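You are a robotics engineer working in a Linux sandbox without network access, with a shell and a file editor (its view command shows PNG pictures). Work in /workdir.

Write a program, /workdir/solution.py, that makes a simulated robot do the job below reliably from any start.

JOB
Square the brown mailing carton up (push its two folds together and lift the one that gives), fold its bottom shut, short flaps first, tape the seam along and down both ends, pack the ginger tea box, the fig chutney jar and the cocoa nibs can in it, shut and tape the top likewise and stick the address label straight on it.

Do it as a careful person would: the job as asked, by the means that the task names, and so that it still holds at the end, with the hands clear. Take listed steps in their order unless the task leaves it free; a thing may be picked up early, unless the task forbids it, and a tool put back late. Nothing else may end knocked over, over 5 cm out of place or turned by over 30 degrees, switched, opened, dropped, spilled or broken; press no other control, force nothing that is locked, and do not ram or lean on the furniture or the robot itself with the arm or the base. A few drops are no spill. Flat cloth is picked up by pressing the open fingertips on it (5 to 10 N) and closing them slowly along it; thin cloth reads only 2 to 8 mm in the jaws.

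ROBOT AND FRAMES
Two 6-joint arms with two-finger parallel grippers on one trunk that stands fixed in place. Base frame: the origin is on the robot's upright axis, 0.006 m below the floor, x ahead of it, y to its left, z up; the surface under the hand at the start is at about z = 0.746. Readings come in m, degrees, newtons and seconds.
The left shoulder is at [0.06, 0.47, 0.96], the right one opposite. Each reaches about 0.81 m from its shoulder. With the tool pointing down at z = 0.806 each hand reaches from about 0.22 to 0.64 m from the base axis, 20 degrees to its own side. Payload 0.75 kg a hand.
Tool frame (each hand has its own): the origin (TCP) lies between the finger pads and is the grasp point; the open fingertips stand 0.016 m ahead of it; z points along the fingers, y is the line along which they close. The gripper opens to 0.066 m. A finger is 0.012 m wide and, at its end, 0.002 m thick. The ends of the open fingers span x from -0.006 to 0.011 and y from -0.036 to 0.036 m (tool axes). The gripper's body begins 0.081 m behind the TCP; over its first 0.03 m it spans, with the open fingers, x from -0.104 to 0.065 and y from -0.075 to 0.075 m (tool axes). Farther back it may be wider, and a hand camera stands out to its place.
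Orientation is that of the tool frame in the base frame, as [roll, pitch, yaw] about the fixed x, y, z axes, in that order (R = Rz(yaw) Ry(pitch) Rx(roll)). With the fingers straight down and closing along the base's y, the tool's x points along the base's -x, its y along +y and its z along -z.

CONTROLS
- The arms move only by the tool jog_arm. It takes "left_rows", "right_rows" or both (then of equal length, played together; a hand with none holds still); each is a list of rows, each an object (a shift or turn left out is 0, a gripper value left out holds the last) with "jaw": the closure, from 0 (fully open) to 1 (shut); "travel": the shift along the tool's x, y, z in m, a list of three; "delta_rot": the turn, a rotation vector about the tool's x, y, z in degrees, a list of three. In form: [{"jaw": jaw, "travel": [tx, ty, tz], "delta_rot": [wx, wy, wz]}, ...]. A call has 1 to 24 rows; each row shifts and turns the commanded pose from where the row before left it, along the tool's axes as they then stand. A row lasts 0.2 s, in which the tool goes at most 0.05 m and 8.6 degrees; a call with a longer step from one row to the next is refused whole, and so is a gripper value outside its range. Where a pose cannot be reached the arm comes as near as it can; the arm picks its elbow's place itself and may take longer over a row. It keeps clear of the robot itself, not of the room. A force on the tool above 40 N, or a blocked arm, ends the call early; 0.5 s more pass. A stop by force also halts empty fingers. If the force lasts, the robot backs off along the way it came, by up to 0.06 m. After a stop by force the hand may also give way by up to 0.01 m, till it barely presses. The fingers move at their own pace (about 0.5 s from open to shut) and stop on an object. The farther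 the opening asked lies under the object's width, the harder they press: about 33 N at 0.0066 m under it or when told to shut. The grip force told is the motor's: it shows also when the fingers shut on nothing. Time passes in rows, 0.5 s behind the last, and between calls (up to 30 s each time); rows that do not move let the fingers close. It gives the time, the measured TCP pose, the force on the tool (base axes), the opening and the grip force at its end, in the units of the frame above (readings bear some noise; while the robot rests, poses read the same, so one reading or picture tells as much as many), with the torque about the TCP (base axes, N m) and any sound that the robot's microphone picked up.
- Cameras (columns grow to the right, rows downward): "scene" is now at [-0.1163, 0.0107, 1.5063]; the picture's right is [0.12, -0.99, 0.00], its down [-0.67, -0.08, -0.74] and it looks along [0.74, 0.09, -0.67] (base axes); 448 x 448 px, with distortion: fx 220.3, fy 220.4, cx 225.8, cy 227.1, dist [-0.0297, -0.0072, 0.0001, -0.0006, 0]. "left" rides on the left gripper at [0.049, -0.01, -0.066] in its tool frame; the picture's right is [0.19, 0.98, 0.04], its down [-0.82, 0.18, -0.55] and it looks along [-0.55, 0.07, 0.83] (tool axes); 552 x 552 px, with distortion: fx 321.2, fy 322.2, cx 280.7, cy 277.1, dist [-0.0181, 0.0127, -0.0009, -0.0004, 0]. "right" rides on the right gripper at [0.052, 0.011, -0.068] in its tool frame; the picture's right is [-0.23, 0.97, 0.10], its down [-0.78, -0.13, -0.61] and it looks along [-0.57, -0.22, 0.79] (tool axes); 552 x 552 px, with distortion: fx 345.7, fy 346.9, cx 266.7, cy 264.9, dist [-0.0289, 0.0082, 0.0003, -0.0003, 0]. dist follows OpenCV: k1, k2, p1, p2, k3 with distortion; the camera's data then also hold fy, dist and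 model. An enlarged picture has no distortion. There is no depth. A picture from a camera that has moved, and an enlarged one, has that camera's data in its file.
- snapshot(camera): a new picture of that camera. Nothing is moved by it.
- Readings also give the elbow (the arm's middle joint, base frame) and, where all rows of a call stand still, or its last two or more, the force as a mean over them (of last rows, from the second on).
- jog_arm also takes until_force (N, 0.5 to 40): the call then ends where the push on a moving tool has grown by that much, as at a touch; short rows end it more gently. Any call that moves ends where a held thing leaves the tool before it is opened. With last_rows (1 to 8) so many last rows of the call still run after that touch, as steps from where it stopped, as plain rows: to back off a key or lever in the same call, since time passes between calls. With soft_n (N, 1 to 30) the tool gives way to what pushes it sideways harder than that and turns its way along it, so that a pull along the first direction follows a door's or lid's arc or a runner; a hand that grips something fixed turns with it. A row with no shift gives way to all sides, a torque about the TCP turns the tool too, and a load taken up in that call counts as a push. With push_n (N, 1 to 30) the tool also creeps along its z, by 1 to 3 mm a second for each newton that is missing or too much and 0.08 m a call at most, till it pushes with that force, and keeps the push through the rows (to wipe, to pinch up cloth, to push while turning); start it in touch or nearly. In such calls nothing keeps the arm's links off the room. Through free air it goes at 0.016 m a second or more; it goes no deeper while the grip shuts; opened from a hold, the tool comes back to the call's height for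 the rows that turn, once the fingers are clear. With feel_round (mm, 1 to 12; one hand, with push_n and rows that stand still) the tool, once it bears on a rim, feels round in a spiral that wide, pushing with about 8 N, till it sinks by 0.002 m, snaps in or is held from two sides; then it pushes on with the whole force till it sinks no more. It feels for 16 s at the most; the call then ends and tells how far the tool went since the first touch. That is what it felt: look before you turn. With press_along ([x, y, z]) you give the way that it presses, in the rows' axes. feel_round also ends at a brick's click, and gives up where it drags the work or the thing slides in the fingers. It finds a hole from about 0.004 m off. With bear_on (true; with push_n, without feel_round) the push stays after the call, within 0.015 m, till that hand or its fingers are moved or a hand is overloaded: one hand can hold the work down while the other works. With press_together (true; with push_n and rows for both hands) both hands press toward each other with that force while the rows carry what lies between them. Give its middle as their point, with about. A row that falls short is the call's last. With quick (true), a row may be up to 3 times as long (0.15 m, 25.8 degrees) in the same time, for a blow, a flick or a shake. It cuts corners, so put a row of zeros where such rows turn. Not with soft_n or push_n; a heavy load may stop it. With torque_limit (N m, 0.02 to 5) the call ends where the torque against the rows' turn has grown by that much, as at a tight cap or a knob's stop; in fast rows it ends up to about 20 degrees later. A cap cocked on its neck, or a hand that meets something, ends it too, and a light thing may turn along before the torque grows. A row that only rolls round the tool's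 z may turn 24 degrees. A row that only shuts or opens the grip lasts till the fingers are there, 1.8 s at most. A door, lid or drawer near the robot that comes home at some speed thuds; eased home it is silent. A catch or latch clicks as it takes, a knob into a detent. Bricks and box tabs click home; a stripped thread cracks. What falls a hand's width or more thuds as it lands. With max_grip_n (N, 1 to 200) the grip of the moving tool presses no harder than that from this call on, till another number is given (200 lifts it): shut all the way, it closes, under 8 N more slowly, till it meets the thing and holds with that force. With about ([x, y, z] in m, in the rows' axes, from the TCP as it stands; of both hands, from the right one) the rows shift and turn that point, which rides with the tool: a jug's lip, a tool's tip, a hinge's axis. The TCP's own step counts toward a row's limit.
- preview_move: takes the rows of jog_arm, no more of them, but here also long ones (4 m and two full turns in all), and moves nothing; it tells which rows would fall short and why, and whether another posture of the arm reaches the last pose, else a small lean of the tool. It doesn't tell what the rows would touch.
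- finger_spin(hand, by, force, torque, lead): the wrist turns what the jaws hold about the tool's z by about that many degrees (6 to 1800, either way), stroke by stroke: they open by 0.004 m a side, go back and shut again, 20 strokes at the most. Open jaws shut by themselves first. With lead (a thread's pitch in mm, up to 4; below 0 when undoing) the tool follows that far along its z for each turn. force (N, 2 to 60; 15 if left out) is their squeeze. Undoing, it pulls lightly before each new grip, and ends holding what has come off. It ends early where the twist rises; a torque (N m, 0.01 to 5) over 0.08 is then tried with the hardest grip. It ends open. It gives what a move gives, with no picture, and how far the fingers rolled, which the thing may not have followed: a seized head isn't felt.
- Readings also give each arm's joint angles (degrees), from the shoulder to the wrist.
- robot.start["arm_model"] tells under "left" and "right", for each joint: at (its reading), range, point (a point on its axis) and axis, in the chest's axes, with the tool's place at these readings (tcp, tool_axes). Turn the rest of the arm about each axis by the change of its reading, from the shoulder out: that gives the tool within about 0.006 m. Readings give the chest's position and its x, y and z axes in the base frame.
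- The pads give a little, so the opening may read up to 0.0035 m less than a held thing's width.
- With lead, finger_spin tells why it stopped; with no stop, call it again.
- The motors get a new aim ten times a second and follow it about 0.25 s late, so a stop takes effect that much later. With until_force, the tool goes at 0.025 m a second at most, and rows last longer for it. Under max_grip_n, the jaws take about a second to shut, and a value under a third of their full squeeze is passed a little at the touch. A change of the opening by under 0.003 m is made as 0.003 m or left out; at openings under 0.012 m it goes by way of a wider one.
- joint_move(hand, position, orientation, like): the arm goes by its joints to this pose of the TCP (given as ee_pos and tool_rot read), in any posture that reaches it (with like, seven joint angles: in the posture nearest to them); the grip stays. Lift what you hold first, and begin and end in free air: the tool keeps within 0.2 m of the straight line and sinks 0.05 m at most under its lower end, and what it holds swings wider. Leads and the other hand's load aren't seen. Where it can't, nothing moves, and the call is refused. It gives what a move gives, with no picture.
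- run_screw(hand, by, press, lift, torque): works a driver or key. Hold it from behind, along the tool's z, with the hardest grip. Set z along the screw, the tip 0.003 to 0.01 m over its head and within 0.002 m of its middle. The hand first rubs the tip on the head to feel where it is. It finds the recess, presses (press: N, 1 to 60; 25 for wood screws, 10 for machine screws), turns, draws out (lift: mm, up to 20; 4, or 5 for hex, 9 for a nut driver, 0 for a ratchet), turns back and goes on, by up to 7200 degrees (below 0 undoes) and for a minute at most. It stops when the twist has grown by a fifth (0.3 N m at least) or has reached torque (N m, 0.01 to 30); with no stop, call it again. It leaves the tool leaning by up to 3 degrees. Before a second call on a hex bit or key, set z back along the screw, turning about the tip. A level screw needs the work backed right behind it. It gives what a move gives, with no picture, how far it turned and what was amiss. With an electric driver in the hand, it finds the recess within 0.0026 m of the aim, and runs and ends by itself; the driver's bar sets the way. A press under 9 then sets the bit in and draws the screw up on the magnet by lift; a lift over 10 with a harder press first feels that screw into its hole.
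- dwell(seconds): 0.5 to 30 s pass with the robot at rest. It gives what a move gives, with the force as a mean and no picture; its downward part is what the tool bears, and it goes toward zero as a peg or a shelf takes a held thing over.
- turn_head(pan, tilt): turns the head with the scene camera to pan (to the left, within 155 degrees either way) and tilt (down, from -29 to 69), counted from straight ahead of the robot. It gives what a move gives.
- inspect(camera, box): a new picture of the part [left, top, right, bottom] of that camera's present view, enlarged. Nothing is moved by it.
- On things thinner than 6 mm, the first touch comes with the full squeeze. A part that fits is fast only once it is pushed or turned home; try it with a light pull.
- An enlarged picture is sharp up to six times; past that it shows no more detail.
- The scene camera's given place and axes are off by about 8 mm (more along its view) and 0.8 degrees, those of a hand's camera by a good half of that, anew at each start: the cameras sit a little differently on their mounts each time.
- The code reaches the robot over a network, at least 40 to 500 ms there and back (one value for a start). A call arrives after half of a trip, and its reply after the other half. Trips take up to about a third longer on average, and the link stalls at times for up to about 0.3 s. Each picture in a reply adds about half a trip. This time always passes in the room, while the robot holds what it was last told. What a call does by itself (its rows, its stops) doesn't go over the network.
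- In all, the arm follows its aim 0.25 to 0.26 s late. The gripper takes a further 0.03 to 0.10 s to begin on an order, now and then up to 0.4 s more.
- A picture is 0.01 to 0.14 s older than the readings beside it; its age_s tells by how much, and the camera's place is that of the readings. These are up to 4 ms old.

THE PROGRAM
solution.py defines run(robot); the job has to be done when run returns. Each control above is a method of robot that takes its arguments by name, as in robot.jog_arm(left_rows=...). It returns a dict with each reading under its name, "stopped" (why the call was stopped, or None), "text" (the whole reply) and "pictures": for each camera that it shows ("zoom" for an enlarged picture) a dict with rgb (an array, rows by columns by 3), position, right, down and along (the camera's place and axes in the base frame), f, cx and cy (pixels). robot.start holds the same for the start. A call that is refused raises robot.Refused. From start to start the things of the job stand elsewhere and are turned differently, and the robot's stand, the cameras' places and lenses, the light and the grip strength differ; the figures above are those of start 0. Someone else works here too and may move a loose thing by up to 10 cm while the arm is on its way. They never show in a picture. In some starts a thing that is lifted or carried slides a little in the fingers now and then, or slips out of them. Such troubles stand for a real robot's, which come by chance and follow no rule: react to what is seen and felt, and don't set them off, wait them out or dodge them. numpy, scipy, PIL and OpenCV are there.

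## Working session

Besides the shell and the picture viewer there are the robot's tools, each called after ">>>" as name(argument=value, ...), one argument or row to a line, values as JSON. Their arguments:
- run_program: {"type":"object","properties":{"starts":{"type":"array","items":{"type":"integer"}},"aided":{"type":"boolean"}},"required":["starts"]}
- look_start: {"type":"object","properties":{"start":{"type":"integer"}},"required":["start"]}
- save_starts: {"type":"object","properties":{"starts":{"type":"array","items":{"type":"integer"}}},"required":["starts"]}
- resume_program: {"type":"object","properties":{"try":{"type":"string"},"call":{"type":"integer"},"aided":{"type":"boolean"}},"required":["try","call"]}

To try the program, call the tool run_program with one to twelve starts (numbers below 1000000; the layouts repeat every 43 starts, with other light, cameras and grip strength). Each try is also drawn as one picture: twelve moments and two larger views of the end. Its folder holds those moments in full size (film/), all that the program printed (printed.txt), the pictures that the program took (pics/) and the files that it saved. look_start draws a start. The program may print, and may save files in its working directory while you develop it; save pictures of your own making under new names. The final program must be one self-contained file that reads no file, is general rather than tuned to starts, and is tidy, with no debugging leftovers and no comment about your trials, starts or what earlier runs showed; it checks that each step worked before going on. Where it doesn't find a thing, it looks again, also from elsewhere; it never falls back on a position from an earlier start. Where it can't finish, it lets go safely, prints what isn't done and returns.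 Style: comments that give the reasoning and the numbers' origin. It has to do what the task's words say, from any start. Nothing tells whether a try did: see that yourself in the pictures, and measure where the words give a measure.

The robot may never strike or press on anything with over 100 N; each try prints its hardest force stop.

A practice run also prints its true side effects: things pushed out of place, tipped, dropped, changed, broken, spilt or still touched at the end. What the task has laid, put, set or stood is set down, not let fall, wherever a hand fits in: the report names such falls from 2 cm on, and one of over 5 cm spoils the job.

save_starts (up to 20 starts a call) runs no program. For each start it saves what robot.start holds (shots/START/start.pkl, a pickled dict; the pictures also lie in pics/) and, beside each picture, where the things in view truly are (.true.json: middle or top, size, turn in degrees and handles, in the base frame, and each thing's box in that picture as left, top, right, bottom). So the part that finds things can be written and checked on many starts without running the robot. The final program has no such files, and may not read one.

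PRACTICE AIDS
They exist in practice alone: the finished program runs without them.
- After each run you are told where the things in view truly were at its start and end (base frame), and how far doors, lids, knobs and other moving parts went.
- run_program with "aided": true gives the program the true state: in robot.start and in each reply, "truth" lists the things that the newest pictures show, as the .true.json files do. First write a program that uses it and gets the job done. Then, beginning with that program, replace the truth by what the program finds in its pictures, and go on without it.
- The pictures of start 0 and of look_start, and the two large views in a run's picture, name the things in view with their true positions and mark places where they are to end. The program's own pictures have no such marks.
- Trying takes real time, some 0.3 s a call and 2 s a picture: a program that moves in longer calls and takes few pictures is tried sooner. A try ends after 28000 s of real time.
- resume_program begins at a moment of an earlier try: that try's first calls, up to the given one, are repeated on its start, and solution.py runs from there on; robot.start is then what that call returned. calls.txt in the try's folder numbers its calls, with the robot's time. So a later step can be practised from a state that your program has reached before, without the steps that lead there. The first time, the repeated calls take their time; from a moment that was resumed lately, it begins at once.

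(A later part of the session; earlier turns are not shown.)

```bash
cd /workdir && cat src/2_arms.py
```

```text
# -------------------------------------------------------------------------------------- arms

# The chain of the arm model: the upper arm is cranked, and the three wrist axes meet in a point.
UPPER_ARM, CRANK, FOREARM, HAND = .3058, 11.24, .3, .1998
JOINT_LOW = vec(-175, -104, 2, -175, -105, -175)
JOINT_HIGH = vec(175, 70, 160, 175, 126, 175)
# How the soft joints lag behind their motors' aim: stiffness (N m / rad), the angle that
# friction holds back, and the droop per m of lever of the arm's own weight.
STIFFNESS = vec(150, 265, 227, 78, 37, 10)
FRICTION = vec(.22, .95, .42, .2, .25, .2)
DROOP = vec(0, 1.8, 1.7, 5, 6, 0)

# The fingers end in an edge along the tool's x: its middle, and its corners on the hand's slim
# and bulky sides.
TIP, HEEL, TOE = vec(.003, 0, .016), vec(.009, 0, .016), vec(-.003, 0, .016)
WIDE = .066
# The hand as balls (x, y, z, radius): the rail, the camera, the housing on the bulky side with
# its bracket, the motor. Then one finger, with y counted outwards from its pad.
HAND_BALLS = np.array([(.002, y, -.086, .027) for y in (-.055, -.028, 0, .028, .055)] + [
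    (.052, 0, -.08, .022), (-.09, 0, -.118, .035), (-.045, 0, -.12, .025),
    (0, 0, -.125, .036), (0, 0, -.165, .04), (0, 0, -.2, .045)])
FINGER_BALLS = np.array([(.003, .002, .011, .005), (.003, .005, -.004, .01),
                         (.003, .009, -.025, .016), (.002, .01, -.052, .026)])
# The robot's own plate, and the foot of each arm on it.
BODY = [block(Pose(), (-.2, -.61, .75), (.172, .61, .835))] + [
    block(Pose(), (-.05, y - .11, .8), (.195, y + .11, .85)) for y in (.47, -.47)] + [
    block(Pose(), (-.02, y - .08, .8), (.14, y + .08, 1.0)) for y in (.47, -.47)]


class Arm:
    """One arm: its kinematics, its bulk and what its motors were last told."""

    def __init__(self, side):
        self.side = side
        sign = 1 if side == 'left' else -1
        self.shoulder = vec(.06, .47 * sign, .96)
        self.mirror = vec(-sign, 1, 1, -sign, 1, -sign)
        self.offset = np.zeros(6)       # true angles less the readings, from the calibration
        self.read = np.zeros(6)         # the last readings
        self.motors = np.zeros(6)       # the angles that the motors aim at
        self.q = np.zeros(6)            # the true angles that this is meant to give
        self.slide = np.zeros(6)        # which way each joint last moved, -1 to 1
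        self.push = ZERO
        self.width = WIDE               # the jaws' opening as read
        self.hold()

    def hold(self, balls=np.zeros((0, 4)), weight=0, middle=ZERO, point=TIP):
        """Notes what the hand carries (tool frame) and the point with which it then pushes."""
        self.load, self.weight, self.middle, self.point = balls, weight, middle, point

    def links(self, q):
        """Elbow, wrist, the tool's axes and the six joint axes, for one posture or many."""
        waist = turn('z', q[..., 0])
        elbow = self.shoulder + waist @ turn('y', q[..., 1] + CRANK) @ Z * UPPER_ARM
        fore = waist @ turn('y', q[..., 1] + q[..., 2]) @ turn('z', q[..., 3])
        R = fore @ turn('y', q[..., 4]) @ turn('z', q[..., 5])
        axes = np.stack([waist @ Z, waist @ Y, waist @ Y, fore @ Z, fore @ Y, R @ Z], -2)
        return elbow, elbow + fore @ Z * FOREARM, R, axes

    def pose_at(self, q):
        _, wrist, R, _ = self.links(q)
        return Pose(wrist + R @ Z * HAND, R)

    @property
    def aim(self):
        """Where the hand is meant to be."""
        return self.pose_at(self.q).shifted(ZERO, self.push)

    @property
    def pose(self):
        """Where the hand is."""
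        return self.pose_at(self.read + self.offset)

    def postures(self, pose):
        """The joint angles that give a pose: elbow up, the wrist bent either way."""
        x, y, z = pose.p - pose.R[:, 2] * HAND - self.shoulder
        span = math.sqrt(x * x + y * y + z * z)
        if not .15 < span < UPPER_ARM + FOREARM - .004:
            return []
        slope, waist = atan2(math.hypot(x, y), z), atan2(y, x)
        upper, lower = (math.degrees(math.acos((a * a + span * span - b * b) / (2 * a * span)))
                        for a, b in ((UPPER_ARM, FOREARM), (FOREARM, UPPER_ARM)))
        W = (turn('z', waist) @ turn('y', slope + lower)).T @ pose.R
        bend = atan2(math.hypot(W[0, 2], W[1, 2]), W[2, 2])
        both = [vec(waist, slope - upper - CRANK, upper + lower + CRANK,
                    atan2(s * W[1, 2], s * W[0, 2]), s * bend, atan2(s * W[2, 1], -s * W[2, 0]))
                for s in (1, -1)]
        return [q for q in both if self.travel_left(q) > 1]

    def travel_left(self, q):
        motors = q - self.offset
        return np.minimum(motors - JOINT_LOW, JOINT_HIGH - motors).min(-1)

    def follow(self, poses, q):
        """The postures along a path begun near `q`, or None where the arm cannot follow it."""
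        path = []
        for pose in poses:
            options = self.postures(pose)
            if not options:
                return None
            q, before = min(options, key=lambda option: np.abs(option - q).max()), q
            if np.abs(q - before).max() > 100:      # the wrist would have to flip over
                return None
            path.append(q)

    def ease(self, q):
        """How far postures are from a joint's end, a stretched arm and a straight wrist (where
        two joints whirl), on the scale of a clearance: 2 mm for a degree."""
        span = norm(self.links(q)[1] - self.shoulder, axis=-1)
        angle = np.minimum(self.travel_left(q) - 2, np.abs(q[..., 4]) - 4)
        return np.minimum(.002 * angle, .595 - span)

    def balls(self, q, width=None, load=None):
        """Middles and radii of the balls round the load, fingers, hand, forearm and upper arm."""
        elbow, wrist, R, _ = self.links(np.atleast_2d(q))
        finger = FINGER_BALLS + vec(0, (self.width if width is None else width) / 2, 0, 0)
        hand = np.vstack([self.load if load is None else load,
                          finger, finger * vec(1, -1, 1, 1), HAND_BALLS])
        along = np.linspace(.2, 1, 5)[:, None]
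        middles = [wrist[:, None] + (hand[:, :3] + Z * HAND) @ R.transpose(0, 2, 1),
                   wrist[:, None] + (elbow - wrist)[:, None] * along,
                   elbow[:, None] + (self.shoulder - elbow)[:, None] * along[:3]]
        return np.concatenate(middles, 1), np.r_[hand[:, 3], np.full(8, .045)]

    def clearance(self, q, blocks, other=None, **bulk):
        """For each posture, the gap to the blocks, to the other arm and to its own links."""
        middles, radii = self.balls(q, **bulk)
        gap = (distance_to(blocks, middles) - radii).min(1)
        # The last eleven balls are the wrist and the links, of which the first four adjoin the hand.
        pairs = [(middles[:, :-11], radii[:-11], middles[:, -7:], radii[-7:] - .01)]
        if other:
            pairs.append((middles, radii, *other.balls(other.q)))
        for a, ra, b, rb in pairs:
            apart = np.sqrt(((a[:, :, None] - b[:, None]) ** 2).sum(-1)) - ra[:, None] - rb
            gap = np.minimum(gap, apart.min((1, 2)))
        return gap

    def best_way(self, poses, blocks, **bulk):
        """The margin in reach and room of the best way through `poses`, and its first posture."""
        best = (-1, None)
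        for q in self.postures(poses[0]):
            path = self.follow(poses, q)
            if path is not None:
                margin = min(.03, self.ease(path).min(), self.clearance(path, blocks, **bulk).min())
                # Among roomy ways, take the one that is nearest to the present posture.
                margin -= 1e-6 * np.abs(q - self.q).max()
                if margin > best[0]:
                    best = (margin, q)
        return best

    def lag(self, q, push):
        """By how much the joints rest short of their motors' aim."""
        elbow, wrist, R, axes = self.links(q)
        origins = np.array([self.shoulder, self.shoulder, elbow, wrist, wrist, wrist])
        torque = sum((np.cross(axes, wrist + R @ (Z * HAND + point) - origins) @ force)
                     for point, force in ((self.point, push), (self.middle, Z * self.weight)))
        lever = (np.outer([1.6, 1.6, 0, 0, 0, 0], elbow - self.shoulder)
                 + np.outer([1.2, 1.2, 1.2, 0, 0, 0], wrist - elbow) + R @ Z * .05)
        return (np.degrees(torque / STIFFNESS) + DROOP * (np.cross(axes, lever) @ Z)
                + FRICTION * self.slide)

    def lead(self, q, push):
        """Notes the next posture and gives the motors' aim that makes up for the joints' lag."""
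        # Friction takes its full value within a fifth of its own angle of travel.
        self.slide = np.clip(self.slide + 5 * (q - self.q) / FRICTION, -1, 1)
        self.q, self.push = q, push
        return q - self.offset + self.lag(q, push)

    def row(self, motors):
        """The jog_arm row that takes the commanded pose on to these angles."""
        step = self.pose_at(self.motors).inverse() @ self.pose_at(motors)
        self.motors = motors
        return {'travel': step.p.tolist(), 'delta_rot': twist_of(step.R).tolist()}

    def rows_between(self, a, b):
        """How many rows a step takes, a little under jog_arm's 0.05 m and 8.6 degrees each."""
        step = self.pose_at(a).inverse() @ self.pose_at(b)
        return max(norm(step.p) / .045, norm(twist_of(step.R)) / 7.8, np.abs(b - a).max() / 9)

    def restart(self):
        """After a stop, the robot commands the pose that it has measured."""
        self.motors, self.q = self.read, self.read + self.offset
        self.slide, self.push = np.zeros(6), ZERO


class Rig:
    """Moves the two arms."""

    def __init__(self, robot):
        self.robot = robot
        self.arms = self.left, self.right = Arm('left'), Arm('right')
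        self.sounds = ''
        self.dice = np.random.default_rng(0)
        self.note(robot.start)
        for arm in self.arms:
            arm.restart()

    def other(self, arm):
        return self.right if arm is self.left else self.left

    def note(self, reply):
        for arm in self.arms:
            if arm.side + '_joint angles' in reply:
                arm.read = np.delete(reply[arm.side + '_joint angles'], 2) * arm.mirror
                arm.width = reply[arm.side + '_grip_width']
        self.sounds += ''.join(line for line in reply['text'].splitlines() if 'heard' in line)
        return reply

    def call(self, control, **arguments):
        try:
            return self.note(getattr(self.robot, control)(**arguments))
        except self.robot.Refused as refusal:
            raise Trouble(f'{control} was refused: {refusal}') from None

    def anchor(self, arm):
        """Rows are relative; a joint_move on the spot makes the commanded pose a known one."""
        arm.restart()
        arm.motors = arm.lead(arm.q, ZERO)
        pose = arm.pose_at(arm.motors)
        self.call('joint_move', hand=arm.side, position=pose.p.tolist(),
                  orientation=Rotation.from_matrix(pose.R).as_euler('xyz', degrees=True).tolist(),
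                  like=np.insert(arm.motors * arm.mirror, 2, 0).tolist())

    def play(self, paths, width=None):
        """Plays {arm: [(posture, push), ...]} together, an entry a row where the limits allow."""
        rows = {arm: [] for arm in paths}
        for entries in zip(*paths.values()):
            legs = [(arm, arm.motors, arm.lead(*entry)) for arm, entry in zip(paths, entries)]
            parts = 1 + int(max(arm.rows_between(a, b) for arm, a, b in legs))
            for arm, a, b in legs:
                rows[arm] += [arm.row(a + (b - a) * (k + 1) / parts) for k in range(parts)]
        if width is not None:
            for arm in paths:
                rows[arm][0]['jaw'] = float(np.clip(1 - width / WIDE, 0, 1))
        for first in range(0, max(map(len, rows.values())), 24):
            reply = self.call('jog_arm', **{arm.side + '_rows': rows[arm][first:first + 24]
                                            for arm in paths})
            if reply['stopped']:
                for arm in paths:
                    arm.restart()
                raise Trouble(f'a move was stopped: {reply["stopped"]}')
            if 'out of reach' in reply['text']:
                for arm in paths:
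                    self.anchor(arm)
                raise Trouble('a move was out of reach')

    def trace(self, ways, step=.02, width=None):
        """Takes {arm: [pose, ...]} along straight lines, in step; `step` is the way per row."""
        lines = {arm: [arm.aim] for arm in ways}
        for poses in zip(*ways.values()):
            legs = [(lines[arm][-1], pose) for arm, pose in zip(ways, poses)]
            # A turn counts like the way of a point 0.15 m out; a push grows by 3 N a row at most.
            count = 1 + int(max(max(norm(b.p - a.p) / step, norm(b.push - a.push) / 3,
                                    norm(twist_of(a.R.T @ b.R)) / min(6, 380 * step))
                                for a, b in legs))
            for arm, (a, b) in zip(ways, legs):
                lines[arm] += a.toward(b, np.arange(1, count + 1) / count)
        paths = {}
        for arm, line in lines.items():
            path = arm.follow(line[1:], arm.q)
            if path is None:
                raise Trouble(f'the {arm.side} arm cannot reach along its way')
            paths[arm] = [(q, pose.push) for q, pose in zip(path, line[1:])]
        self.play(paths, width)

    def go(self, arm, *poses, **how):
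        self.trace({arm: poses}, **how)

    def both(self, pairs, **how):
        self.trace(dict(zip(self.arms, zip(*pairs))), **how)

    def jaws(self, arm, width):
        self.play({arm: [(arm.q, arm.push)]}, width)

    def route(self, arm, goal, blocks):
        """A clear path by the joints: straight, or else by way of one raised posture near each end."""
        def line(a, b):
            return np.linspace(a, b, 2 + int(np.abs((b - a) * vec(2, 2, 2, 1, 1, 1)).max() / 5))

        def gaps(path):
            return arm.clearance(path, blocks, self.other(arm))

        # Keep 2.5 cm off everything; near an end that is closer, no closer than that end.
        ends = np.array([arm.q, goal])
        end_gaps = gaps(ends) - .003

        def clear(a, b):
            path = line(a, b)
            from_ends = np.abs(path[:, None] - ends).max(-1)
            return (gaps(path) > np.minimum(.025, (end_gaps + .0007 * from_ends).min(1))).all()

        if clear(*ends):
            return list(ends)
        exits = [[end] for end in ends]
        for spread in (6, 12, 20, 30, 45):
            for end, found in zip(ends, exits):
                for _ in range(10):
                    via = end + spread * (self.dice.normal(size=6) * vec(1, .5, .7, 1, 1, 1)
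                                          - vec(0, 1, 0, 0, 0, 0))
                    if arm.travel_left(via) > 5 and via[2] > 25 and via[1] > -50 and clear(end, via):
                        found.append(via)
            ways = sorted(([arm.q, a, b, goal] for a, b in itertools.product(*exits)),
                          key=lambda way: norm(np.diff(way, axis=0), axis=1).sum())
            for way in ways[:20] + ways[20::1 + len(ways) // 40]:
                if clear(way[1], way[2]):
                    return way
        raise Trouble(f'the {arm.side} arm finds no clear way')

    def travel(self, arm, goal, blocks, width=None):
        """Takes the arm to a posture through free air, easing in and out; slower with a load."""
        corners = self.route(arm, goal, blocks)
        fine = np.vstack([np.linspace(a, b, 8) for a, b in zip(corners, corners[1:])])
        length = np.cumsum([0] + [arm.rows_between(a, b) for a, b in zip(fine, fine[1:])])
        time = np.linspace(0, 1, 3 + int(length[-1] * (2.2 if len(arm.load) else 1.4)))[1:]
        done = (time - np.sin(2 * np.pi * time) / 20) * length[-1]
        path = np.column_stack([ramp(done, length, joint) for joint in fine.T])
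        self.play({arm: [(q, ZERO) for q in path]}, width)

    def reach(self, arm, poses, blocks, width=None):
        """Goes to the first of `poses`, in the posture from which the rest can be followed."""
        _, q = arm.best_way(poses, [])
        if q is None:
            raise Trouble(f'the {arm.side} arm cannot reach its work')
        self.travel(arm, q, blocks, width)
```

```bash
cd /workdir && cat dev/base.py
```

```text
import numpy as np, pickle, cv2
from scipy.spatial.transform import Rotation as Ro
np.set_printoptions(precision=4,suppress=True,linewidth=170)
A=lambda *a: np.array(a,float)
X,Y,Z=np.eye(3)
rad,deg=np.radians,np.degrees
def unit(v): v=np.asarray(v,float); return v/np.linalg.norm(v)
def rot(axis,a): return Ro.from_rotvec(unit(axis)*rad(a)).as_matrix()
def frame(z,y):
    z=unit(z); y=unit(np.asarray(y,float)-z*(z@y)); return np.column_stack([np.cross(y,z),y,z])
SH={'left':A(.06,.47,.96),'right':A(.06,-.47,.96)}
UP,OFF,FORE,HAND=0.3058,11.24,0.3,0.1998
LO=A(-175,-104,2,-175,-105,-175); HI=A(175,70,178,175,126,175)
def q6(h,ja):
    q=np.array(ja,float)[[0,1,3,4,5,6]]
    return q*(A(-1,1,1,-1,1,-1) if h=='left' else 1)
def q7(h,q):
    q=np.array(q)*(A(-1,1,1,-1,1,-1) if h=='left' else 1)
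    return [float(v) for v in np.insert(q,2,0)]
def fk(h,q):
    R=rot(Z,q[0]); e=SH[h]+R@rot(Y,q[1]+OFF)@Z*UP
    R=R@rot(Y,q[1]+q[2]); w=e+R@Z*FORE
    R=R@rot(Z,q[3])@rot(Y,q[4])@rot(Z,q[5])
    return w+R@Z*HAND,R
def ik(h,p,R):
    d=p-R[:,2]*HAND-SH[h]; L=np.linalg.norm(d)
    if L>UP+FORE-0.002: return []
    q1=deg(np.arctan2(d[1],d[0])); a=deg(np.arctan2(np.hypot(d[0],d[1]),d[2]))
    b=deg(np.arccos((UP**2+L*L-FORE**2)/(2*UP*L))); c=deg(np.arccos((FORE**2+L*L-UP**2)/(2*FORE*L)))
    q2=a-b-OFF; q3=a+c-q2
    W=(rot(Z,q1)@rot(Y,q2+q3)).T@R
    out=[]
    for s in (1,-1):
        q=A(q1,q2,q3,deg(np.arctan2(s*W[1,2],s*W[0,2])),s*deg(np.arccos(np.clip(W[2,2],-1,1))),deg(np.arctan2(s*W[2,1],-s*W[2,0])))
        if np.all(q>=LO) and np.all(q<=HI): out.append(q)
    return out
def project(p,P):
    d=np.asarray(P,float)-p['position']; z=d@p['along']
    x=(d@p['right'])/z; y=(d@p['down'])/z
    if 'dist' in p:
        k1,k2,p1,p2,k3=p['dist']; r2=x*x+y*y; g=1+k1*r2+k2*r2*r2
        x,y=x*g+2*p1*x*y+p2*(r2+2*x*x),y*g+p1*(r2+2*y*y)+2*p2*x*y
    return np.stack([p['cx']+p['f']*x,p['cy']+p.get('fy',p['f'])*y],-1)
def chain(q):
    R1=rot(Z,q[0]); e=R1@rot(Y,q[1]+OFF)@Z*UP; R3=R1@rot(Y,q[1]+q[2]); w=e+R3@Z*FORE
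    R4=R3@rot(Z,q[3]); R=R4@rot(Y,q[4])@rot(Z,q[5])
    return [Z,R1@Y,R1@Y,R3@Z,R4@Y,R@Z],[0*Z,0*Z,e,w,w,w],e,w,R
FRIC=A(.22,.95,.42,.2,.25,.2)
def sag(q):
    ax,pt,e,w,R=chain(q)
    return A(*[a@np.cross(e*1.6*(j<=1)+(w-e)*1.2*(j<=2)+R@Z*.05,-Z) for j,a in enumerate(ax)])*A(0,1.8,1.7,5,6,0)
KP=A(150,265,227,78,37,10)
def jac(q):
    ax,pt,e,w,R=chain(q); p=w+R@Z*(HAND+.016)
    return np.array([np.cross(a,p-o) for a,o in zip(ax,pt)])
def bend(q,F): return deg(jac(q)@F/KP)
TIP=A(0.0025,0,0.016)
def at(p,R,off=TIP,F=0*Z): return (np.array(p,float)-R@off,R,F)
def near(h,p,R,q):
    S=ik(h,p,R)
    if not S: raise RuntimeError('no ik %s %s %s'%(h,p,R[:,2]))
    return min(S,key=lambda s:np.abs(s-q).max())
QOFF={'left':A(-1,.5,-.8,2.6,-.6,.2),'right':A(.4,.2,-.2,-2,-.5,-2.1)}
class Bot:
    def __init__(s,robot):
        s.robot=robot; s.r=robot.start; s.cams=dict(robot.start['pictures']); s.T={}
        if 'left_ee_pos' not in s.r: s.r=robot.dwell(seconds=.5)
        s.cmd={};s.des={};s.qd={};s.fr={};s.log=[];s.F={h:np.zeros(3) for h in SH}
        for h in SH: s.sync(h)
        s.note(s.r)
    def sync(s,h):
        s.des[h]=s.pose(h); s.cmd[h]=fk(h,s.q(h)-QOFF[h]-sag(s.q(h))); s.qd[h]=s.q(h); s.fr[h]=np.zeros(6); s.F[h]=0*Z
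    def note(s,r):
        if 'left_ee_pos' in r: s.r=r; s.log.append((dict(s.cmd),{k:v for k,v in r.items() if k.startswith(('left','right'))}))
        for t in r.get('truth',[]) or []: s.T[t['name'].replace('brown mailing ','').replace('carton ','')]=dict(t,t=s.r['t'])
        for l in r['text'].split('\n'):
            if 'reach' in l or not l.startswith(('left','right','chest','head','t:','taken','stops so')) and 'times; it has' not in l: print('   TXT',l[:200])
        return r
    def pose(s,h): return fk(h,s.q(h))
    def read(s,h): return np.array(s.r[h+'_ee_pos']),Ro.from_euler('xyz',s.r[h+'_tool_rot'],degrees=True).as_matrix()
    def q(s,h): return q6(h,s.r[h+'_joint angles'])+QOFF[h]
    def jm(s,h,p,R,F=None,q=None):
        q=near(h,p,R,s.qd[h] if q is None else q); c,C=fk(h,q-sag(q)-QOFF[h])
        c=np.round(c,4); e=np.round(Ro.from_matrix(C).as_euler('xyz',degrees=True),2)
        s.note(s.robot.joint_move(hand=h,position=c.tolist(),orientation=e.tolist(),like=q7(h,q)))
        s.cmd[h]=(c,C); s.des[h]=(np.array(p,float),R); s.qd[h]=q; s.fr[h]=np.zeros(6); s.F[h]=0*Z
    def play(s,paths,jaw={},**kw):
        n=max(len(v) for v in paths.values()); C={h:[] for h in paths}; last=dict(s.cmd)
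        for i in range(n):
            nxt={}
            for h,path in paths.items():
                e=path[min(i,len(path)-1)]; s.des[h]=e[:2]; s.F[h]=e[2] if len(e)>2 else 0*Z
                q=near(h,*s.des[h],s.qd[h]); s.fr[h]=np.clip(s.fr[h]+5*(q-s.qd[h]),-FRIC,FRIC); s.qd[h]=q
                nxt[h]=fk(h,q-sag(q)+s.fr[h]-QOFF[h]+bend(q,s.F[h]))
            m=max(s.nsteps(last[h],nxt[h],.049,8.4) for h in paths)
            for h in paths: C[h]+=s.line(last[h],nxt[h],m); last[h]=nxt[h]
        for i in range(0,len(C[h]),24):
            args={}
            for h,path in C.items():
                rows=[]
                for p,R,_ in path[i:i+24]:
                    p0,R0=s.cmd[h]
                    row={'travel':(R0.T@(p-p0)).tolist(),'delta_rot':Ro.from_matrix(R0.T@R).as_rotvec(degrees=True).tolist()}
                    if h in jaw: row['jaw']=jaw[h]
                    rows.append(row); s.cmd[h]=(p,R)
                args[h+'_rows']=rows
            r=s.note(s.robot.jog_arm(**args,**kw))
            if 'out of reach' in r['text']: raise RuntimeError('out of reach')
            if r['stopped']:
                for h in paths: s.sync(h)
                break
        return r
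    def line(s,a,b,n):
        w=Ro.from_matrix(a[1].T@b[1]).as_rotvec()
        Fa,Fb=[x[2] if len(x)>2 else 0*Z for x in (a,b)]
        return [(a[0]+(b[0]-a[0])*k/n,a[1]@Ro.from_rotvec(w*k/n).as_matrix(),Fa+(Fb-Fa)*k/n) for k in range(1,n+1)]
    def nsteps(s,a,b,v,w=8):
        Fa,Fb=[x[2] if len(x)>2 else 0*Z for x in (a,b)]
        return max(1,int(np.ceil(max(np.linalg.norm(Fb-Fa)/3,np.linalg.norm(b[0]-a[0])/v,deg(Ro.from_matrix(a[1].T@b[1]).magnitude())/w))))
    def go(s,h,*way,v=0.03,w=7,jaw=None,**kw):
        path=[]; a=s.des[h]+(s.F[h],)
        for b in way:
            if not isinstance(b,tuple): b=(np.array(b,float),a[1])
            path+=s.line(a,b,s.nsteps(a,b,v,w)); a=b
        return s.play({h:path},{} if jaw is None else {h:jaw},**kw)
    def by(s,h,d,**kw): return s.go(h,s.des[h][0]+d,**kw)
    def both(s,*way,v=0.03,w=7,**kw):
        P={h:[] for h in SH}; a={h:s.des[h]+(s.F[h],) for h in SH}
        for pair in way:
            b={h:(x if isinstance(x,tuple) else (a[h][0]+x,a[h][1])) for h,x in zip(SH,pair)}
            n=max(s.nsteps(a[h],b[h],v,w) for h in SH)
            for h in SH: P[h]+=s.line(a[h],b[h],n)
            a=b
        return s.play(P,**kw)
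    def grip(s,h,j,**kw): return s.play({h:[s.des[h]]},{h:j},**kw)
    def st(s,h,tag=''):
        p,R=s.pose(h); c,C=s.des[h]
        print(tag,h[0],'t',s.r['t'],'err',np.round((p-c)*1000,1),'rot',np.round(Ro.from_matrix(R@C.T).as_rotvec(degrees=True),1),'F',s.r[h+'_force'],'w',s.r[h+'_grip_width'])
    def snap(s,c):
        p=s.note(s.robot.snapshot(camera=c))['pictures'][c]; s.cams[c]=p; return p
    def zoom(s,P,r,c='scene'):
        p=s.cams.get(c) or s.snap(c); u,v=project(p,P); h=p['f']*r/((np.array(P)-p['position'])@p['along'])
        return s.note(s.robot.inspect(camera=c,box=[int(u-h),int(v-h),int(u-h)+int(2*h),int(v-h)+int(2*h)]))['pictures']['zoom']
    def head(s,pan,tilt):
        s.note(s.robot.turn_head(pan=pan,tilt=tilt)); return s.snap('scene')
    def carton(s,tag=''):
        c=s.T.get('carton',{})
        print(tag,'carton',c.get('centre'),c.get('yaw'),c.get('tilt'),'in',s.T['inside']['top'],' '.join(''.join(w[0] for w in k.split())+'=%d'%t['now'] for k,t in sorted(s.T.items()) if 'now' in t and t['t']==s.r['t']))
DOWN=frame(-Z,Y)
def hd(a): return A(np.cos(rad(a)),np.sin(rad(a)),0)
def lean(d,a): return unit(d)*np.sin(rad(a))-Z*np.cos(rad(a))
class Count:
    def __init__(s,robot,n=0): s._r=robot; s.n=n; s.start=robot.start; s.Refused=robot.Refused
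    def __getattr__(s,k):
        def f(**kw):
            s.n+=1
            return getattr(s._r,k)(**kw)
        return f
def ck(b,name):
    pickle.dump(b.log,open('log_%s.pkl'%name,'wb')); b.log=[]
    d={k:v for k,v in b.__dict__.items() if k!='robot'}; d['cams']={c:{k:v for k,v in p.items() if k!='rgb'} for c,p in b.cams.items()}
    d['r']={k:v for k,v in b.r.items() if k!='pictures'}
    pickle.dump((b.robot.n,d),open('ck_%s.pkl'%name,'wb')); print('CK',name,b.robot.n)
STATE=None
def begin(robot):
    if STATE is None: return Bot(Count(robot))
    import base64
    n,d=pickle.loads(base64.b64decode(STATE)); b=Bot.__new__(Bot); b.__dict__=d; b.robot=Count(robot,n); return b
LOW=A(.009,0,.016)
UPC=A(-.003,0,.016)
I=np.interp
def track(h,path):
    """best start posture from which the whole path can be followed; returns (margin, q0)"""
    best=(-1e3,None)
    for q0 in ik(h,*path[0][:2]):
        q=q0; m=1e3
        for e in path:
            S=ik(h,*e[:2])
            if not S: m=-500; break
            n=min(S,key=lambda s:np.abs(s-q).max())
            m=min(m,(n-LO).min(),(HI-n).min(),abs(n[4])-5,60-np.abs(n-q).max()); q=n
        if m>best[0]: best=(m,q0)
    return best
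def up(e,d): return (e[0]+Z*d,e[1],0*Z)
def enter(b,h,path,d=.12):
    m,q=track(h,[up(path[0],d)]+list(path)); print('enter',h,round(m),q); b.jm(h,*up(path[0],d),q=q)
def boxpose(b):
    l,r=A(*b.T['left wall']['centre']),A(*b.T['right wall']['centre'])
    i=b.T['inside']; u=hd(i['yaw']); return A(*i['top'][:2],b.zt),u,np.cross(Z,u)
CORN=[A(x,y,.016) for x in(-.003,.009) for y in(-.002,.002)]
def touch(p,n,R,F=0*Z):
    """shut tip centred at p, just touching the plane through p with outward normal n"""
    d=min((R@(c-TIP))@n for c in CORN); return at(p-n*d,R,TIP,F)
def true_cam(b,h,p):
    """picture's camera moved from the read tool pose to the true one"""
    p0,R0=b.read(h); p1,R1=b.pose(h); D=R1@R0.T; p=dict(p)
    p['position']=p1+D@(np.array(p['position'])-p0)
    for k in('right','down','along'): p[k]=D@p[k]
    return p
ROLLER=A(.1415,-.0505,0)
def gun_grasp(tau,x=-.055,z=-.006):
    c,s=np.cos(rad(tau)),np.sin(rad(tau)); tz=A(s,0,-c); tx=A(-c,0,-s)
    return A(x,-.017,z),np.column_stack([tx,np.cross(tz,tx),tz])
def gun_lying(G,yaw,g):
    R=rot(Z,yaw); return (G+R@g[0],R@g[1],0*Z)
def gun_at(P,T,psi,g,F=0*Z):
    gx=-T*np.cos(rad(psi))-Z*np.sin(rad(psi)); a=np.cross(Z,T); R=np.column_stack([gx,np.cross(a,gx),a])
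    return (P+R@(g[0]-ROLLER),R@g[1],F)
def camera_pose(b,h,tgt,d,dist,dn):
    if not hasattr(b,'mount'): b.mount={}
    if h not in b.mount:
        c=b.snap(h); p0,R0=b.read(h)
        b.mount[h]=(R0.T@(np.array(c['position'])-p0),R0.T@np.column_stack([c['right'],c['down'],c['along']]))
        if np.linalg.norm(b.mount[h][0])>.1: b.mount[h]=(A(.05,0,-.066),frame(A(-.56,0,.83),A(-.83,0,-.56)))
    cp,cR=b.mount[h]; R=Ro.from_matrix(frame(d,dn)@cR.T).as_matrix(); return tgt-d*dist-R@cp,R
def jgo(b,h,*qs,step=4,**kw):
    path=[]; q0=b.qd[h]
    for q in qs:
        n=max(1,int(np.ceil(np.abs(q-q0).max()/step))); path+=[fk(h,q0+(q-q0)*k/n) for k in range(1,n+1)]; q0=q
    r=b.play({h:path},**kw); print('jgo',h,np.round(b.q(h)-q0,1)); return r
def enter2(b,h,path,d=.12,hi=.2):
    m,q=track(h,[up(path[0],hi),up(path[0],d)]+list(path)); print('enter',h,round(m),q); jgo(b,h,q); b.go(h,up(path[0],d))
def true_grasp(b):
    t=b.T['red tape gun']; p,R=b.pose('right'); c=R.T@(A(*t['centre'])-p); h=R.T@(A(*t['handles'][0])-p)
    d=c-h; gx=unit(d*A(1,0,1)); gy=Y*np.sign(d[1]); G=np.column_stack([gx,gy,np.cross(gx,gy)])
    c[1]=.017*gy[1]; g=(-G.T@c,G.T); print('   grasp',np.round(g[0]*1000,1),'tau %.1f'%deg(np.arcsin(gx[2])),'dy %.1f'%(1000*d[1])); return g
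```

```bash
cd /workdir && cat dev/calib_off.py; echo ------; cat /tmp/c.py; echo -----; cat /tmp/e.py; cat tools/mk.sh tools/last.sh tools/mont.py
```

```text
exec(open('/workdir/dev/base.py').read())
from scipy.optimize import least_squares
import sys
RES=.001; X0,Y0=.85,.4; NX,NY=720,1300
def grid(z):
    return np.stack([*np.meshgrid(X0-RES*np.arange(NX),Y0-RES*np.arange(NY),indexing='ij'),np.full((NX,NY),z)],-1)
def ortho(p,z):
    G=grid(z); uv=project(p,G).astype(np.float32)
    d=G-p['position']; dep=d@p['along']; L=np.linalg.norm(d,axis=-1)
    H,W=p['rgb'].shape[:2]
    ok=(dep>.55*L)&(uv[...,0]>1)&(uv[...,0]<W-2)&(uv[...,1]>1)&(uv[...,1]<H-2)&(L*L/p['f']/abs(d[...,2])<.003)
    im=cv2.remap(p['rgb'],uv[...,0],uv[...,1],cv2.INTER_LINEAR); im[~ok]=0
    return im,ok
def rays(p,uv):
    K=np.array([[p['f'],0,p['cx']],[0,p.get('fy',p['f']),p['cy']],[0,0,1]])
    n=cv2.undistortPoints(np.asarray(uv,float).reshape(-1,1,2),K,np.array(p.get('dist',np.zeros(5)))).reshape(-1,2)
    return n[:,:1]*p['right']+n[:,1:]*p['down']+p['along']
def tex(im,ok):
    g=np.log(im.astype(np.float32).mean(2)+10)
    ok=cv2.erode((ok&(im.max(2)>60)).astype(np.uint8),np.ones((9,9))).astype(np.float32)
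    bl=lambda a,s: cv2.GaussianBlur(a*ok,(0,0),s)/(cv2.GaussianBlur(ok,(0,0),s)+1e-4)
    d=bl(g,1.)-bl(g,4); d/=np.sqrt(bl(d*d,8))+.003
    return d*ok,ok
def moved(p,x):
    R=Ro.from_rotvec(x[3:]).as_matrix(); q=dict(p,position=p['position']+x[:3])
    for k in ('right','down','along'): q[k]=R@p[k]
    return q
if __name__=='__main__':
    D=pickle.load(open('runs/009_start16/cal.pkl','rb'))
    out=[]
    for i in [1,4,9,12,35,40]:
        im,ok=ortho(D[i][1],.737); t,_=tex(im,ok)
        out.append(np.hstack([im,np.repeat(np.clip(128+60*t,0,255).astype(np.uint8)[...,None],3,2)]))
    cv2.imwrite('/tmp/m.png',cv2.resize(np.vstack(out[:4]),None,fx=.55,fy=.55,interpolation=cv2.INTER_AREA)[...,::-1])
------
__name__='x'
exec(open('/workdir/dev/calib_off.py').read())
run=sys.argv[1]; zt,C,yaw={'009_start16':(.737,A(.44,-.133,0),-101),'009_start5':(.7385,A(.368,-.337,0),-85)}[run]
D=pickle.load(open(f'runs/{run}/cal.pkl','rb'))
u=hd(yaw); v=np.cross(Z,u)
def hit(p,d,z): return p['position']+d*((z-p['position'][2])/d[:,2])[:,None]
def match(ta,oka,tb,okb,S,n=24,step=20):
    out=[]
    for i in range(S+n,NX-S-n,step):
        for j in range(S+n,NY-S-n,step):
            if oka[i-n:i+n,j-n:j+n].mean()<.9 or okb[i-n:i+n,j-n:j+n].mean()<.8: continue
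            r=cv2.matchTemplate(tb[i-n-S:i+n+S,j-n-S:j+n+S],ta[i-n:i+n,j-n:j+n],cv2.TM_CCOEFF_NORMED)
            _,m,_,(x,y)=cv2.minMaxLoc(r)
            if m<.5 or min(x,y)==0 or max(x,y)==2*S: continue
            g=A(r[y+1,x]-r[y-1,x],r[y,x+1]-r[y,x-1])/2; xy=(r[y+1,x+1]+r[y-1,x-1]-r[y+1,x-1]-r[y-1,x+1])/4
            H=-np.array([[r[y+1,x]+r[y-1,x]-2*m,xy],[xy,r[y,x+1]+r[y,x-1]-2*m]])
            if np.linalg.eigvalsh(H)[0]<.004: continue
            o=np.linalg.solve(H,g)
            out.append([i-.5,j-.5,i-.5+y-S+o[0],j-.5+x-S+o[1]])
    return np.array(out).reshape(-1,4)
P=[d[1] for d in D]; N=len(D); idx=[0 if d[0]=='scene' else i-3 for i,d in enumerate(D)]
x=np.zeros((N-3,6))
W=lambda m: np.column_stack([X0-RES*m[:,0],Y0-RES*m[:,1],np.full(len(m),zt)])
G=grid(zt); a=(G-C)@u; bb=(G-C)@v; cm=(a>-.13)&(a<.28)&(abs(bb)<.145)
for it,S in enumerate([40,8,4]):
    Q=[moved(p,x[k]) for p,k in zip(P,idx)]
    T=[]
    for p in Q:
        im,ok=ortho(p,zt); T.append(tex(im,ok&~cm if it else ok))
    M=[]
    for i in range(4,N):
        js=[0,1,2]+([j for j in sorted(range(4,N),key=lambda j:-(T[i][1][::8,::8]*T[j][1][::8,::8]).sum()) if j!=i][:(3 if it<2 else 6)] if it else [])
        for j in js:
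            m=match(*T[i],*T[j],S,step=28)
            if len(m)<4: continue
            R=lambda k: Ro.from_rotvec(x[idx[k],3:]).as_matrix()
            M.append((i,j,(W(m[:,:2])-Q[i]['position'])@R(i),(W(m[:,2:])-Q[j]['position'])@R(j)))
    I=np.concatenate([[m[0]]*len(m[2]) for m in M]); J=np.concatenate([[m[1]]*len(m[2]) for m in M])
    da=np.vstack([m[2] for m in M]); db=np.vstack([m[3] for m in M]); pos=np.array([p['position'] for p in P]); ix=np.array(idx)
    def H(x,I,d):
        o=pos[I]+x[ix[I],:3]; d=Ro.from_rotvec(x[ix[I],3:]).apply(d); return (o+d*((zt-o[:,2])/d[:,2])[:,None])[:,:2]*1000
    import scipy.sparse as sp
    for sc in ([20,10,5,3,2,2,1.5,1.5] if it==0 else [3,2,1,1,.7,.5,.5,.5]):
        r=H(x,I,da)-H(x,J,db); w=1/np.sqrt(1+(r**2).sum(1)/sc**2)**2/sc
        Jm=0
        for K,d,s in((I,da,1),(J,db,-1)):
            for k in range(6):
                e=x.copy(); e[:,k]+=1e-5; g=s*(H(e,K,d)-H(x,K,d))/1e-5*w[:,None]
                Jm=Jm+sp.csr_matrix((g.ravel(),(np.arange(g.size),np.repeat(ix[K]*6+k,2))),shape=(g.size,x.size))
        pr=np.tile(1/A(.008,.008,.008,.04,.04,.04)**2,len(x))
        AA=(Jm.T@Jm).toarray()+np.diag(pr)
        x-=np.linalg.solve(AA,Jm.T@(r*w[:,None]).ravel()+pr*x.ravel()).reshape(-1,6)
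    e=np.linalg.norm(r,axis=1); print(it,len(r),np.percentile(e,[25,50,75,90]))
pickle.dump((I,J,da,db),open(f"/tmp/{run}_m.pkl","wb"))
cnt=[int((((I==i)|(J==i))&(e<1)).sum()) for i in range(N)]
pickle.dump([(d[0],{k:v for k,v in d[1].items() if k!='rgb'},d[2],d[3],x[idx[i]],cnt[i]) for i,d in enumerate(D)],open(f'/tmp/{run}.pkl','wb'))

-----
exec(open('/workdir/dev/base.py').read())
np.set_printoptions(precision=1)
# per hand: off6, cam6, flex2(3), len2, skew6, base6, lash3
def hand(h,q,x):
    ax,pt,e,w,R=chain(q)
    g=A(*[a@np.cross(e*1.6*(j<=1)+(w-e)*1.2*(j<=2)+R@(Z*.05-X*.008),-Z) for j,a in enumerate(ax)])/A(1,.6,.4,.05,.05,.01)
    q=q+x[:6]+np.r_[0,x[12:17]]*g+np.r_[0,0,0,x[31:34]]*np.tanh(g*10)+x[34:40]*np.sin(rad(q))+x[40:46]*np.cos(rad(q)); s=x[19:25]
    R=Ro.from_rotvec(rad(x[28:31])).as_matrix()@rot(Z,q[0])@rot(X,s[0]); e=SH[h]+x[25:28]/1000+R@rot(Y,q[1]+OFF)@Z*(UP+x[17]/1000)
    R=R@rot(Y,q[1])@rot(Z,s[1])@rot(X,s[2])@rot(Y,q[2])@rot(X,s[3]); w=e+R@Z*(FORE+x[18]/1000)
    R=R@rot(Z,q[3])@rot(X,s[4])@rot(Y,q[4])@rot(X,s[5])@rot(Z,q[5])
    return w+R@Z*HAND,R
n=46
def cams(D,x,use):
    O=np.zeros((len(D),3)); M=np.zeros((len(D),3,3))
    for i in use:
        h,p,q,pose=D[i][:4]
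        if h=='scene': O[i]=p['position']+x[1:4]/1000; M[i]=Ro.from_rotvec(rad(x[4:7])).as_matrix()
        else:
            y=x[7:7+n] if h=='left' else x[7+n:]; t,R=hand(h,q,y)
            O[i]=t+R@(pose[1].T@(p['position']-pose[0])+y[6:9]/1000); M[i]=R@Ro.from_rotvec(rad(y[9:12])).as_matrix()@pose[1].T
    return O,M
def res(D,x,m,use):
    O,M=cams(D,x,use); z=.74+x[0]/1000
    def H(I,d):
        d=np.einsum('nij,nj->ni',M[I],d); return (O[I]+d*((z-O[I,2])/d[:,2])[:,None])[:,:2]*1000
    return H(m[0],m[2])-H(m[1],m[3])
def fit(D,m,use,sig):
    k=np.isin(m[0],use)&np.isin(m[1],use); m=[a[k][::max(1,k.sum()//3000)] for a in m]
    sg=np.r_[10,8,8,8,.6,.6,.6,sig,sig]; x=np.zeros(len(sg)); fr=np.nonzero(sg)[0]
    for sc in [20,8,3,1.5,1,1]:
        r=res(D,x,m,use); w=1/(1+(r**2).sum(1)/sc**2)/sc*np.sqrt(len(use)*25/len(r))
        Jm=np.array([((res(D,x+1e-2*np.eye(len(x))[k],m,use)-r)/1e-2*w[:,None]).ravel() for k in fr]).T
        x[fr]-=np.linalg.solve(Jm.T@Jm+np.diag(1/sg[fr]**2),Jm.T@(r*w[:,None]).ravel()+x[fr]/sg[fr]**2)
    return x
import sys
run=sys.argv[1]
D=pickle.load(open(f'/tmp/{run}.pkl','rb')); m=pickle.load(open(f'/tmp/{run}_m.pkl','rb'))
D=[d if d[0]=='scene' else (d[0],d[1],near(d[0],*d[3],d[2]),d[3]) for d in D]
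base=np.zeros(n); base[:12]=[.5,.7,.7,2.5,1,2,4,4,4,.4,.4,.4]
for name,sl,v in [('base',slice(0,0),0),('flex',slice(12,17),.5),('len',slice(17,19),3),('skew',slice(19,25),.5),('mount',slice(25,31),[3,3,3,.5,.5,.5]),('lash',slice(31,34),.5),('sin',slice(34,46),.5)]:
    s=base.copy(); s[sl]=v; al=list(range(len(D))); x=fit(D,m,al,s)
    print(run,name,'%.2f'%np.median(np.linalg.norm(res(D,x,m,al),axis=1)),x[:7],*([x[7:19],x[7+n:19+n]] if name in('base','flex') else []),x[7:7+n][sl],x[7+n:][sl])
#!/bin/bash
# mk.sh script [checkpoint file]
cd /workdir; cat dev/base.py > solution.py
[ -n "$2" ] && echo "STATE='$(base64 -w0 $2)'" >> solution.py
cat $1 >> solution.py; python3 -m py_compile solution.py
tools/dry.py 2>&1 | tail -8
#!/bin/bash
# montage of the last run's last N pictures: last.sh cols size [pattern] [N]
exec 2>/dev/null; cd /workdir; R=$(ls -d runs/* | tail -1); tools/mont.py /tmp/m.png ${1:-4} ${2:-448} $(ls $R/pics/*.png | grep -v '/000_' | grep -E "${3:-zoom|left|right}" | tail -${4:-99}); echo $R; date
#!/usr/bin/env python3
# usage: mont.py out cols size files...
import sys,os
from PIL import Image,ImageDraw
out,cols,size=sys.argv[1],int(sys.argv[2]),int(sys.argv[3]); fs=sys.argv[4:]
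rows=(len(fs)+cols-1)//cols
W=Image.new('RGB',(cols*size,rows*size))
for i,f in enumerate(fs):
    im=Image.open(f).convert('RGB'); s=size/max(im.size); im=im.resize((int(im.width*s),int(im.height*s)),Image.LANCZOS)
    d=ImageDraw.Draw(im); d.rectangle((0,0,110,12),fill=(0,0,0)); d.text((2,0),os.path.basename(f)[:-4],fill=(255,255,0))
    W.paste(im,((i%cols)*size,(i//cols)*size))
W.save(out)
```

```bash
cd /workdir && cat tools/dry.py; for i in 6 7 8 9; do echo "#### e$i"; cat old/e$i.py; done; ls runs | tail -3; python3 -c "
import pickle;s=pickle.load(open('shots/16/start.pkl','rb'));print(s.keys());print(s['text'])
for k,p in s['pictures'].items(): print(k,{a:b for a,b in p.items() if a!='rgb'})"
```

```text
#!/usr/bin/env python3
# dry run of solution.py against a kinematic stub, to catch plain errors
import sys,pickle,json,numpy as np,runpy,os,io,contextlib
from scipy.spatial.transform import Rotation as Ro
st=sys.argv[1] if len(sys.argv)>1 else '16'
G=runpy.run_path('/workdir/solution.py')
S=pickle.load(open(f'/workdir/shots/{st}/start.pkl','rb')); S['truth']=json.load(open(f'/workdir/shots/{st}/pics/000_scene.true.json'))['things']
class Stub:
    class Refused(Exception): pass
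    start=S; n=0
    def __getattr__(s,k):
        def f(**kw):
            Stub.n+=1; json.dumps(kw)
            r=dict(S); r['text']=''; r['stopped']=None; r['pictures']=dict(S['pictures'],zoom=S['pictures']['scene']); return r
        return f
os.makedirs('/tmp/dry',exist_ok=True); os.chdir('/tmp/dry')
with contextlib.redirect_stdout(io.StringIO()): G['run'](Stub())
print('dry ok',Stub.n,'calls')
#### e6
def run(robot):
    b=begin(robot); c=b.T['carton']; zt=b.zt=c['foot_top_z'][0]
    u=hd(c['yaw']); v=np.cross(Z,u); C=A(*c['centre'][:2],zt)
    b.head(-15,52)
    def look(tag): b.zoom(C+u*.05+Z*.08,.27); b.carton(tag); b.st('left'); b.st('right')
    RL=frame(lean(u,25),v); RR=frame(lean(-u,46),-v)
    L=C-u*.1104; F=C+u*.2607; UPC=A(-.003,0,.016)
    b.jm('left',*at(L-u*.015+Z*.1,RL,UPC)); b.jm('right',*at(F+u*.015+Z*.1,RR,UPC))
    b.both((at(L-u*.01+Z*.005,RL,UPC,-3*Z),at(F+u*.01+Z*.0087,RR,UPC,-3*Z)),v=.01); b.st('left'); b.st('right')
    ck(b,'pre')
    for f in (8,14,20,26):
        b.both((at(L+Z*.005,RL,UPC,-3*Z+f*u),at(F+Z*.0087,RR,UPC,-3*Z-f*u)),v=.003); look('push%d'%f)
        b.both((at(L+Z*.005,RL,UPC,-3*Z+f*u),at(F+Z*.025-u*.001,RR,UPC,-f*u)),v=.003); look('lift%d'%f)
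        if b.T['left wall']['now']>4: break
        b.both((at(L+Z*.005,RL,UPC,-3*Z+f*u),at(F+Z*.0087,RR,UPC,-3*Z-f*u)),v=.003)
    ck(b,'sq')
#### e7
def run(robot):
    b=begin(robot); c=b.T['carton']; zt=b.zt
    u=hd(c['yaw']); v=np.cross(Z,u); C=A(*c['centre'][:2],zt)
    def look(tag): b.zoom(C+u*.08+Z*.08,.27); b.carton(tag); b.st('left'); b.st('right')
    RL=lambda t: frame(lean(u,t),v); RR=lambda t: frame(lean(-u,t),-v)
    UPC=A(-.003,0,.016)
    w=lambda a: u*np.cos(rad(a))+Z*np.sin(rad(a))
    I=np.interp
    def arc(a,k=None,f=None):
        k=a if k is None else k
        L=C-u*.1104+Z*.0035+(u*.07-v*.04)*I(k,[15,55],[0,1]); B=L+u*.2208
        F=B+w(a)*.1503; f=I(k,[10,30],[8,4]); t=I(k,[45,85],[25,53]); hc=.012*np.sin(rad(t))-.0035
        return (at(L+Z*hc,RL(t),UPC,u*f*max(.3,np.cos(rad(a)))-2*Z),
                at(F,RR(I(k,[15,50,70],[46,30,20])),UPC,-w(a)*f))
    b.both(*[arc(a) for a in np.arange(10,102.6,2.5)]); look('102')
    ck(b,'sq102')
    b.by('right',u*.03+Z*.03,v=.005); look('rel')
    b.note(b.robot.dwell(seconds=10)); look('wait')
    b.by('left',-u*.02+Z*.01,v=.005); look('rel')
    ck(b,'sq')
#### e8
def run(robot):
    b=begin(robot); c=b.T['carton']; zt=b.zt
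    u=hd(c['yaw']); v=np.cross(Z,u); C=A(*c['centre'][:2],zt); C0=C.copy()
    def look(tag): b.zoom(C0+Z*.08,.27); b.carton(tag); b.st('right')
    RR=lambda t: frame(lean(-u,t),-v)
    UPC=A(-.003,0,.016)
    w=lambda a: u*np.cos(rad(a))+Z*np.sin(rad(a))
    I=np.interp
    p=b.des['left'][0]; b.go('left',p-u*.03+Z*.02,p-u*.06+Z*.12,p-u*.2+Z*.2); look('left off')
    B=C+u*.1104+Z*.0035
    def arc(a):
        F=B+w(a)*.1503+u*max(0,np.cos(rad(125))-np.cos(rad(a)))*.15
        return at(F,RR(20),UPC,-w(a)*I(a,[102,120],[4,0]))
    b.go('right',*[arc(a) for a in np.arange(105,135.1,2.5)]); look('135')
    ck(b,'135')
    b.go('right',*[arc(a) for a in np.arange(135,160.1,2.5)]); look('160')
    c=b.T['carton']; p=b.des['right'][0]
    b.go('right',*[p+(w(a)-w(160))*.15+Z*(160-a)*.0003 for a in np.arange(160,120,-2)]); look('back120')
    b.go('right',*[p+(w(a)-w(160))*.15+Z*(160-a)*.0003 for a in np.arange(120,90,-2)]); look('back90')
    b.note(b.robot.dwell(seconds=10)); look('wait')
    ck(b,'sq')
#### e9
def run(robot):
    b=begin(robot); c=b.T['carton']; zt=b.zt
    u=hd(c['yaw']); v=np.cross(Z,u); M=(A(*c['centre'])+b.T['back wall']['centre'])/2
    def look(tag): b.zoom(M+Z*.05+u*.04,.27); b.carton(tag); b.st('left'); b.st('right')
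    def hold(M,roll,gap=0,f=5):
        out=[]
        for s in (1,-1):
            R=rot(u,roll)@frame(s*u,s*v)
            out.append(at(M+rot(u,roll)@Z*.04-s*u*(.114+gap),R,TIP,s*u*f))
        return tuple(out)
    M2=A(*M[:2],zt+.126)+u*.04-v*.05
    way=[hold(M,0,.015,0),hold(M,0),hold(M2+Z*.05,0)]+[hold(M2+Z*.05,-a) for a in range(10,91,10)]+[hold(M2,-90)]
    for i,h in enumerate(SH): enter(b,h,[x[i] for x in way])
    b.both(way[0]); b.both(way[1],v=.005); look('grip')
    b.both(*way[2:-1],v=.015); look('rolled')
    b.both(way[-1],v=.008); look('down')
    b.both(hold(M2,-90,.02,0),v=.005); b.both((Z*.18,Z*.18)); look('free')
    ck(b,'stood')
046_start16
047_start16
048_start16
dict_keys(['stopped', 'text', 't', 'left_ee_pos', 'left_tool_rot', 'left_force', 'left_wrist_torque', 'left_grip_width', 'left_finger_force', 'left_joint angles', 'left_elbow', 'right_ee_pos', 'right_tool_rot', 'right_force', 'right_wrist_torque', 'right_grip_width', 'right_finger_force', 'right_joint angles', 'right_elbow', 'chest position', 'chest axes', 'head pan, tilt', 'pictures', 'arm_model'])
t: 0.0
left_ee_pos: [0.3705, 0.1957, 1.0338]
left_tool_rot: [179.5, -0.5, 180.0]
left_force: [0.3, -0.9, 0.9]
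left_wrist_torque: [0.01, 0.04, 0.0]
left_grip_width: 0.0659
left_finger_force: 0.0
left_joint angles: [41.5, 11.2, 0.0, 80.6, 0.0, 88.9, 41.4]
left_elbow: [0.1481, 0.3929, 1.2432]
right_ee_pos: [0.3764, -0.1823, 0.9985]
right_tool_rot: [-179.4, -0.6, -180.0]
right_force: [0.2, 0.0, -0.3]
right_wrist_torque: [0.02, -0.01, -0.01]
right_grip_width: 0.0659
right_finger_force: 0.1
right_joint angles: [42.3, 14.6, 0.0, 82.5, 0.0, 83.8, 42.2]
right_elbow: [0.1579, -0.3799, 1.2348]
chest position: [-0.0, -0.0001, 0.9601]
chest axes: [[1.0, -0.0004, 0.0], [0.0004, 1.0, 0.0], [0.0, 0.0, 1.0]]
head pan, tilt: [9.0, 52.7]
scene {'position': array([-0.1272,  0.0127,  1.4903]), 'right': array([ 0.1569, -0.9876,  0.    ]), 'down': array([-0.7854, -0.1248, -0.6062]), 'along': array([ 0.5987,  0.0951, -0.7953]), 'f': 251.1, 'cx': 219.7, 'cy': 230.0, 'fy': 251.6, 'dist': array([-0.0739,  0.0062, -0.0001,  0.0003,  0.    ]), 'model': 'radial', 'age_s': 0.023}
right {'position': array([ 0.3257, -0.1693,  1.0641]), 'right': array([ 0.1531,  0.988 , -0.0194]), 'down': array([ 0.7997, -0.1123,  0.5898]), 'along': array([ 0.5806, -0.1059, -0.8073]), 'f': 345.7, 'cx': 268.6, 'cy': 276.9, 'fy': 345.5, 'dist': array([-0.0034,  0.0114, -0.0021, -0.0005,  0.    ]), 'model': 'radial', 'age_s': 0.043}
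left {'position': array([0.3216, 0.1793, 1.1001]), 'right': array([-0.2073,  0.9781,  0.0198]), 'down': array([0.7932, 0.1562, 0.5886]), 'along': array([ 0.5727,  0.1377, -0.8081]), 'f': 362.4, 'cx': 273.8, 'cy': 276.5, 'fy': 362.8, 'dist': array([-0.0059, -0.0068,  0.001 ,  0.0013,  0.    ]), 'model': 'radial', 'age_s': 0.027}
```

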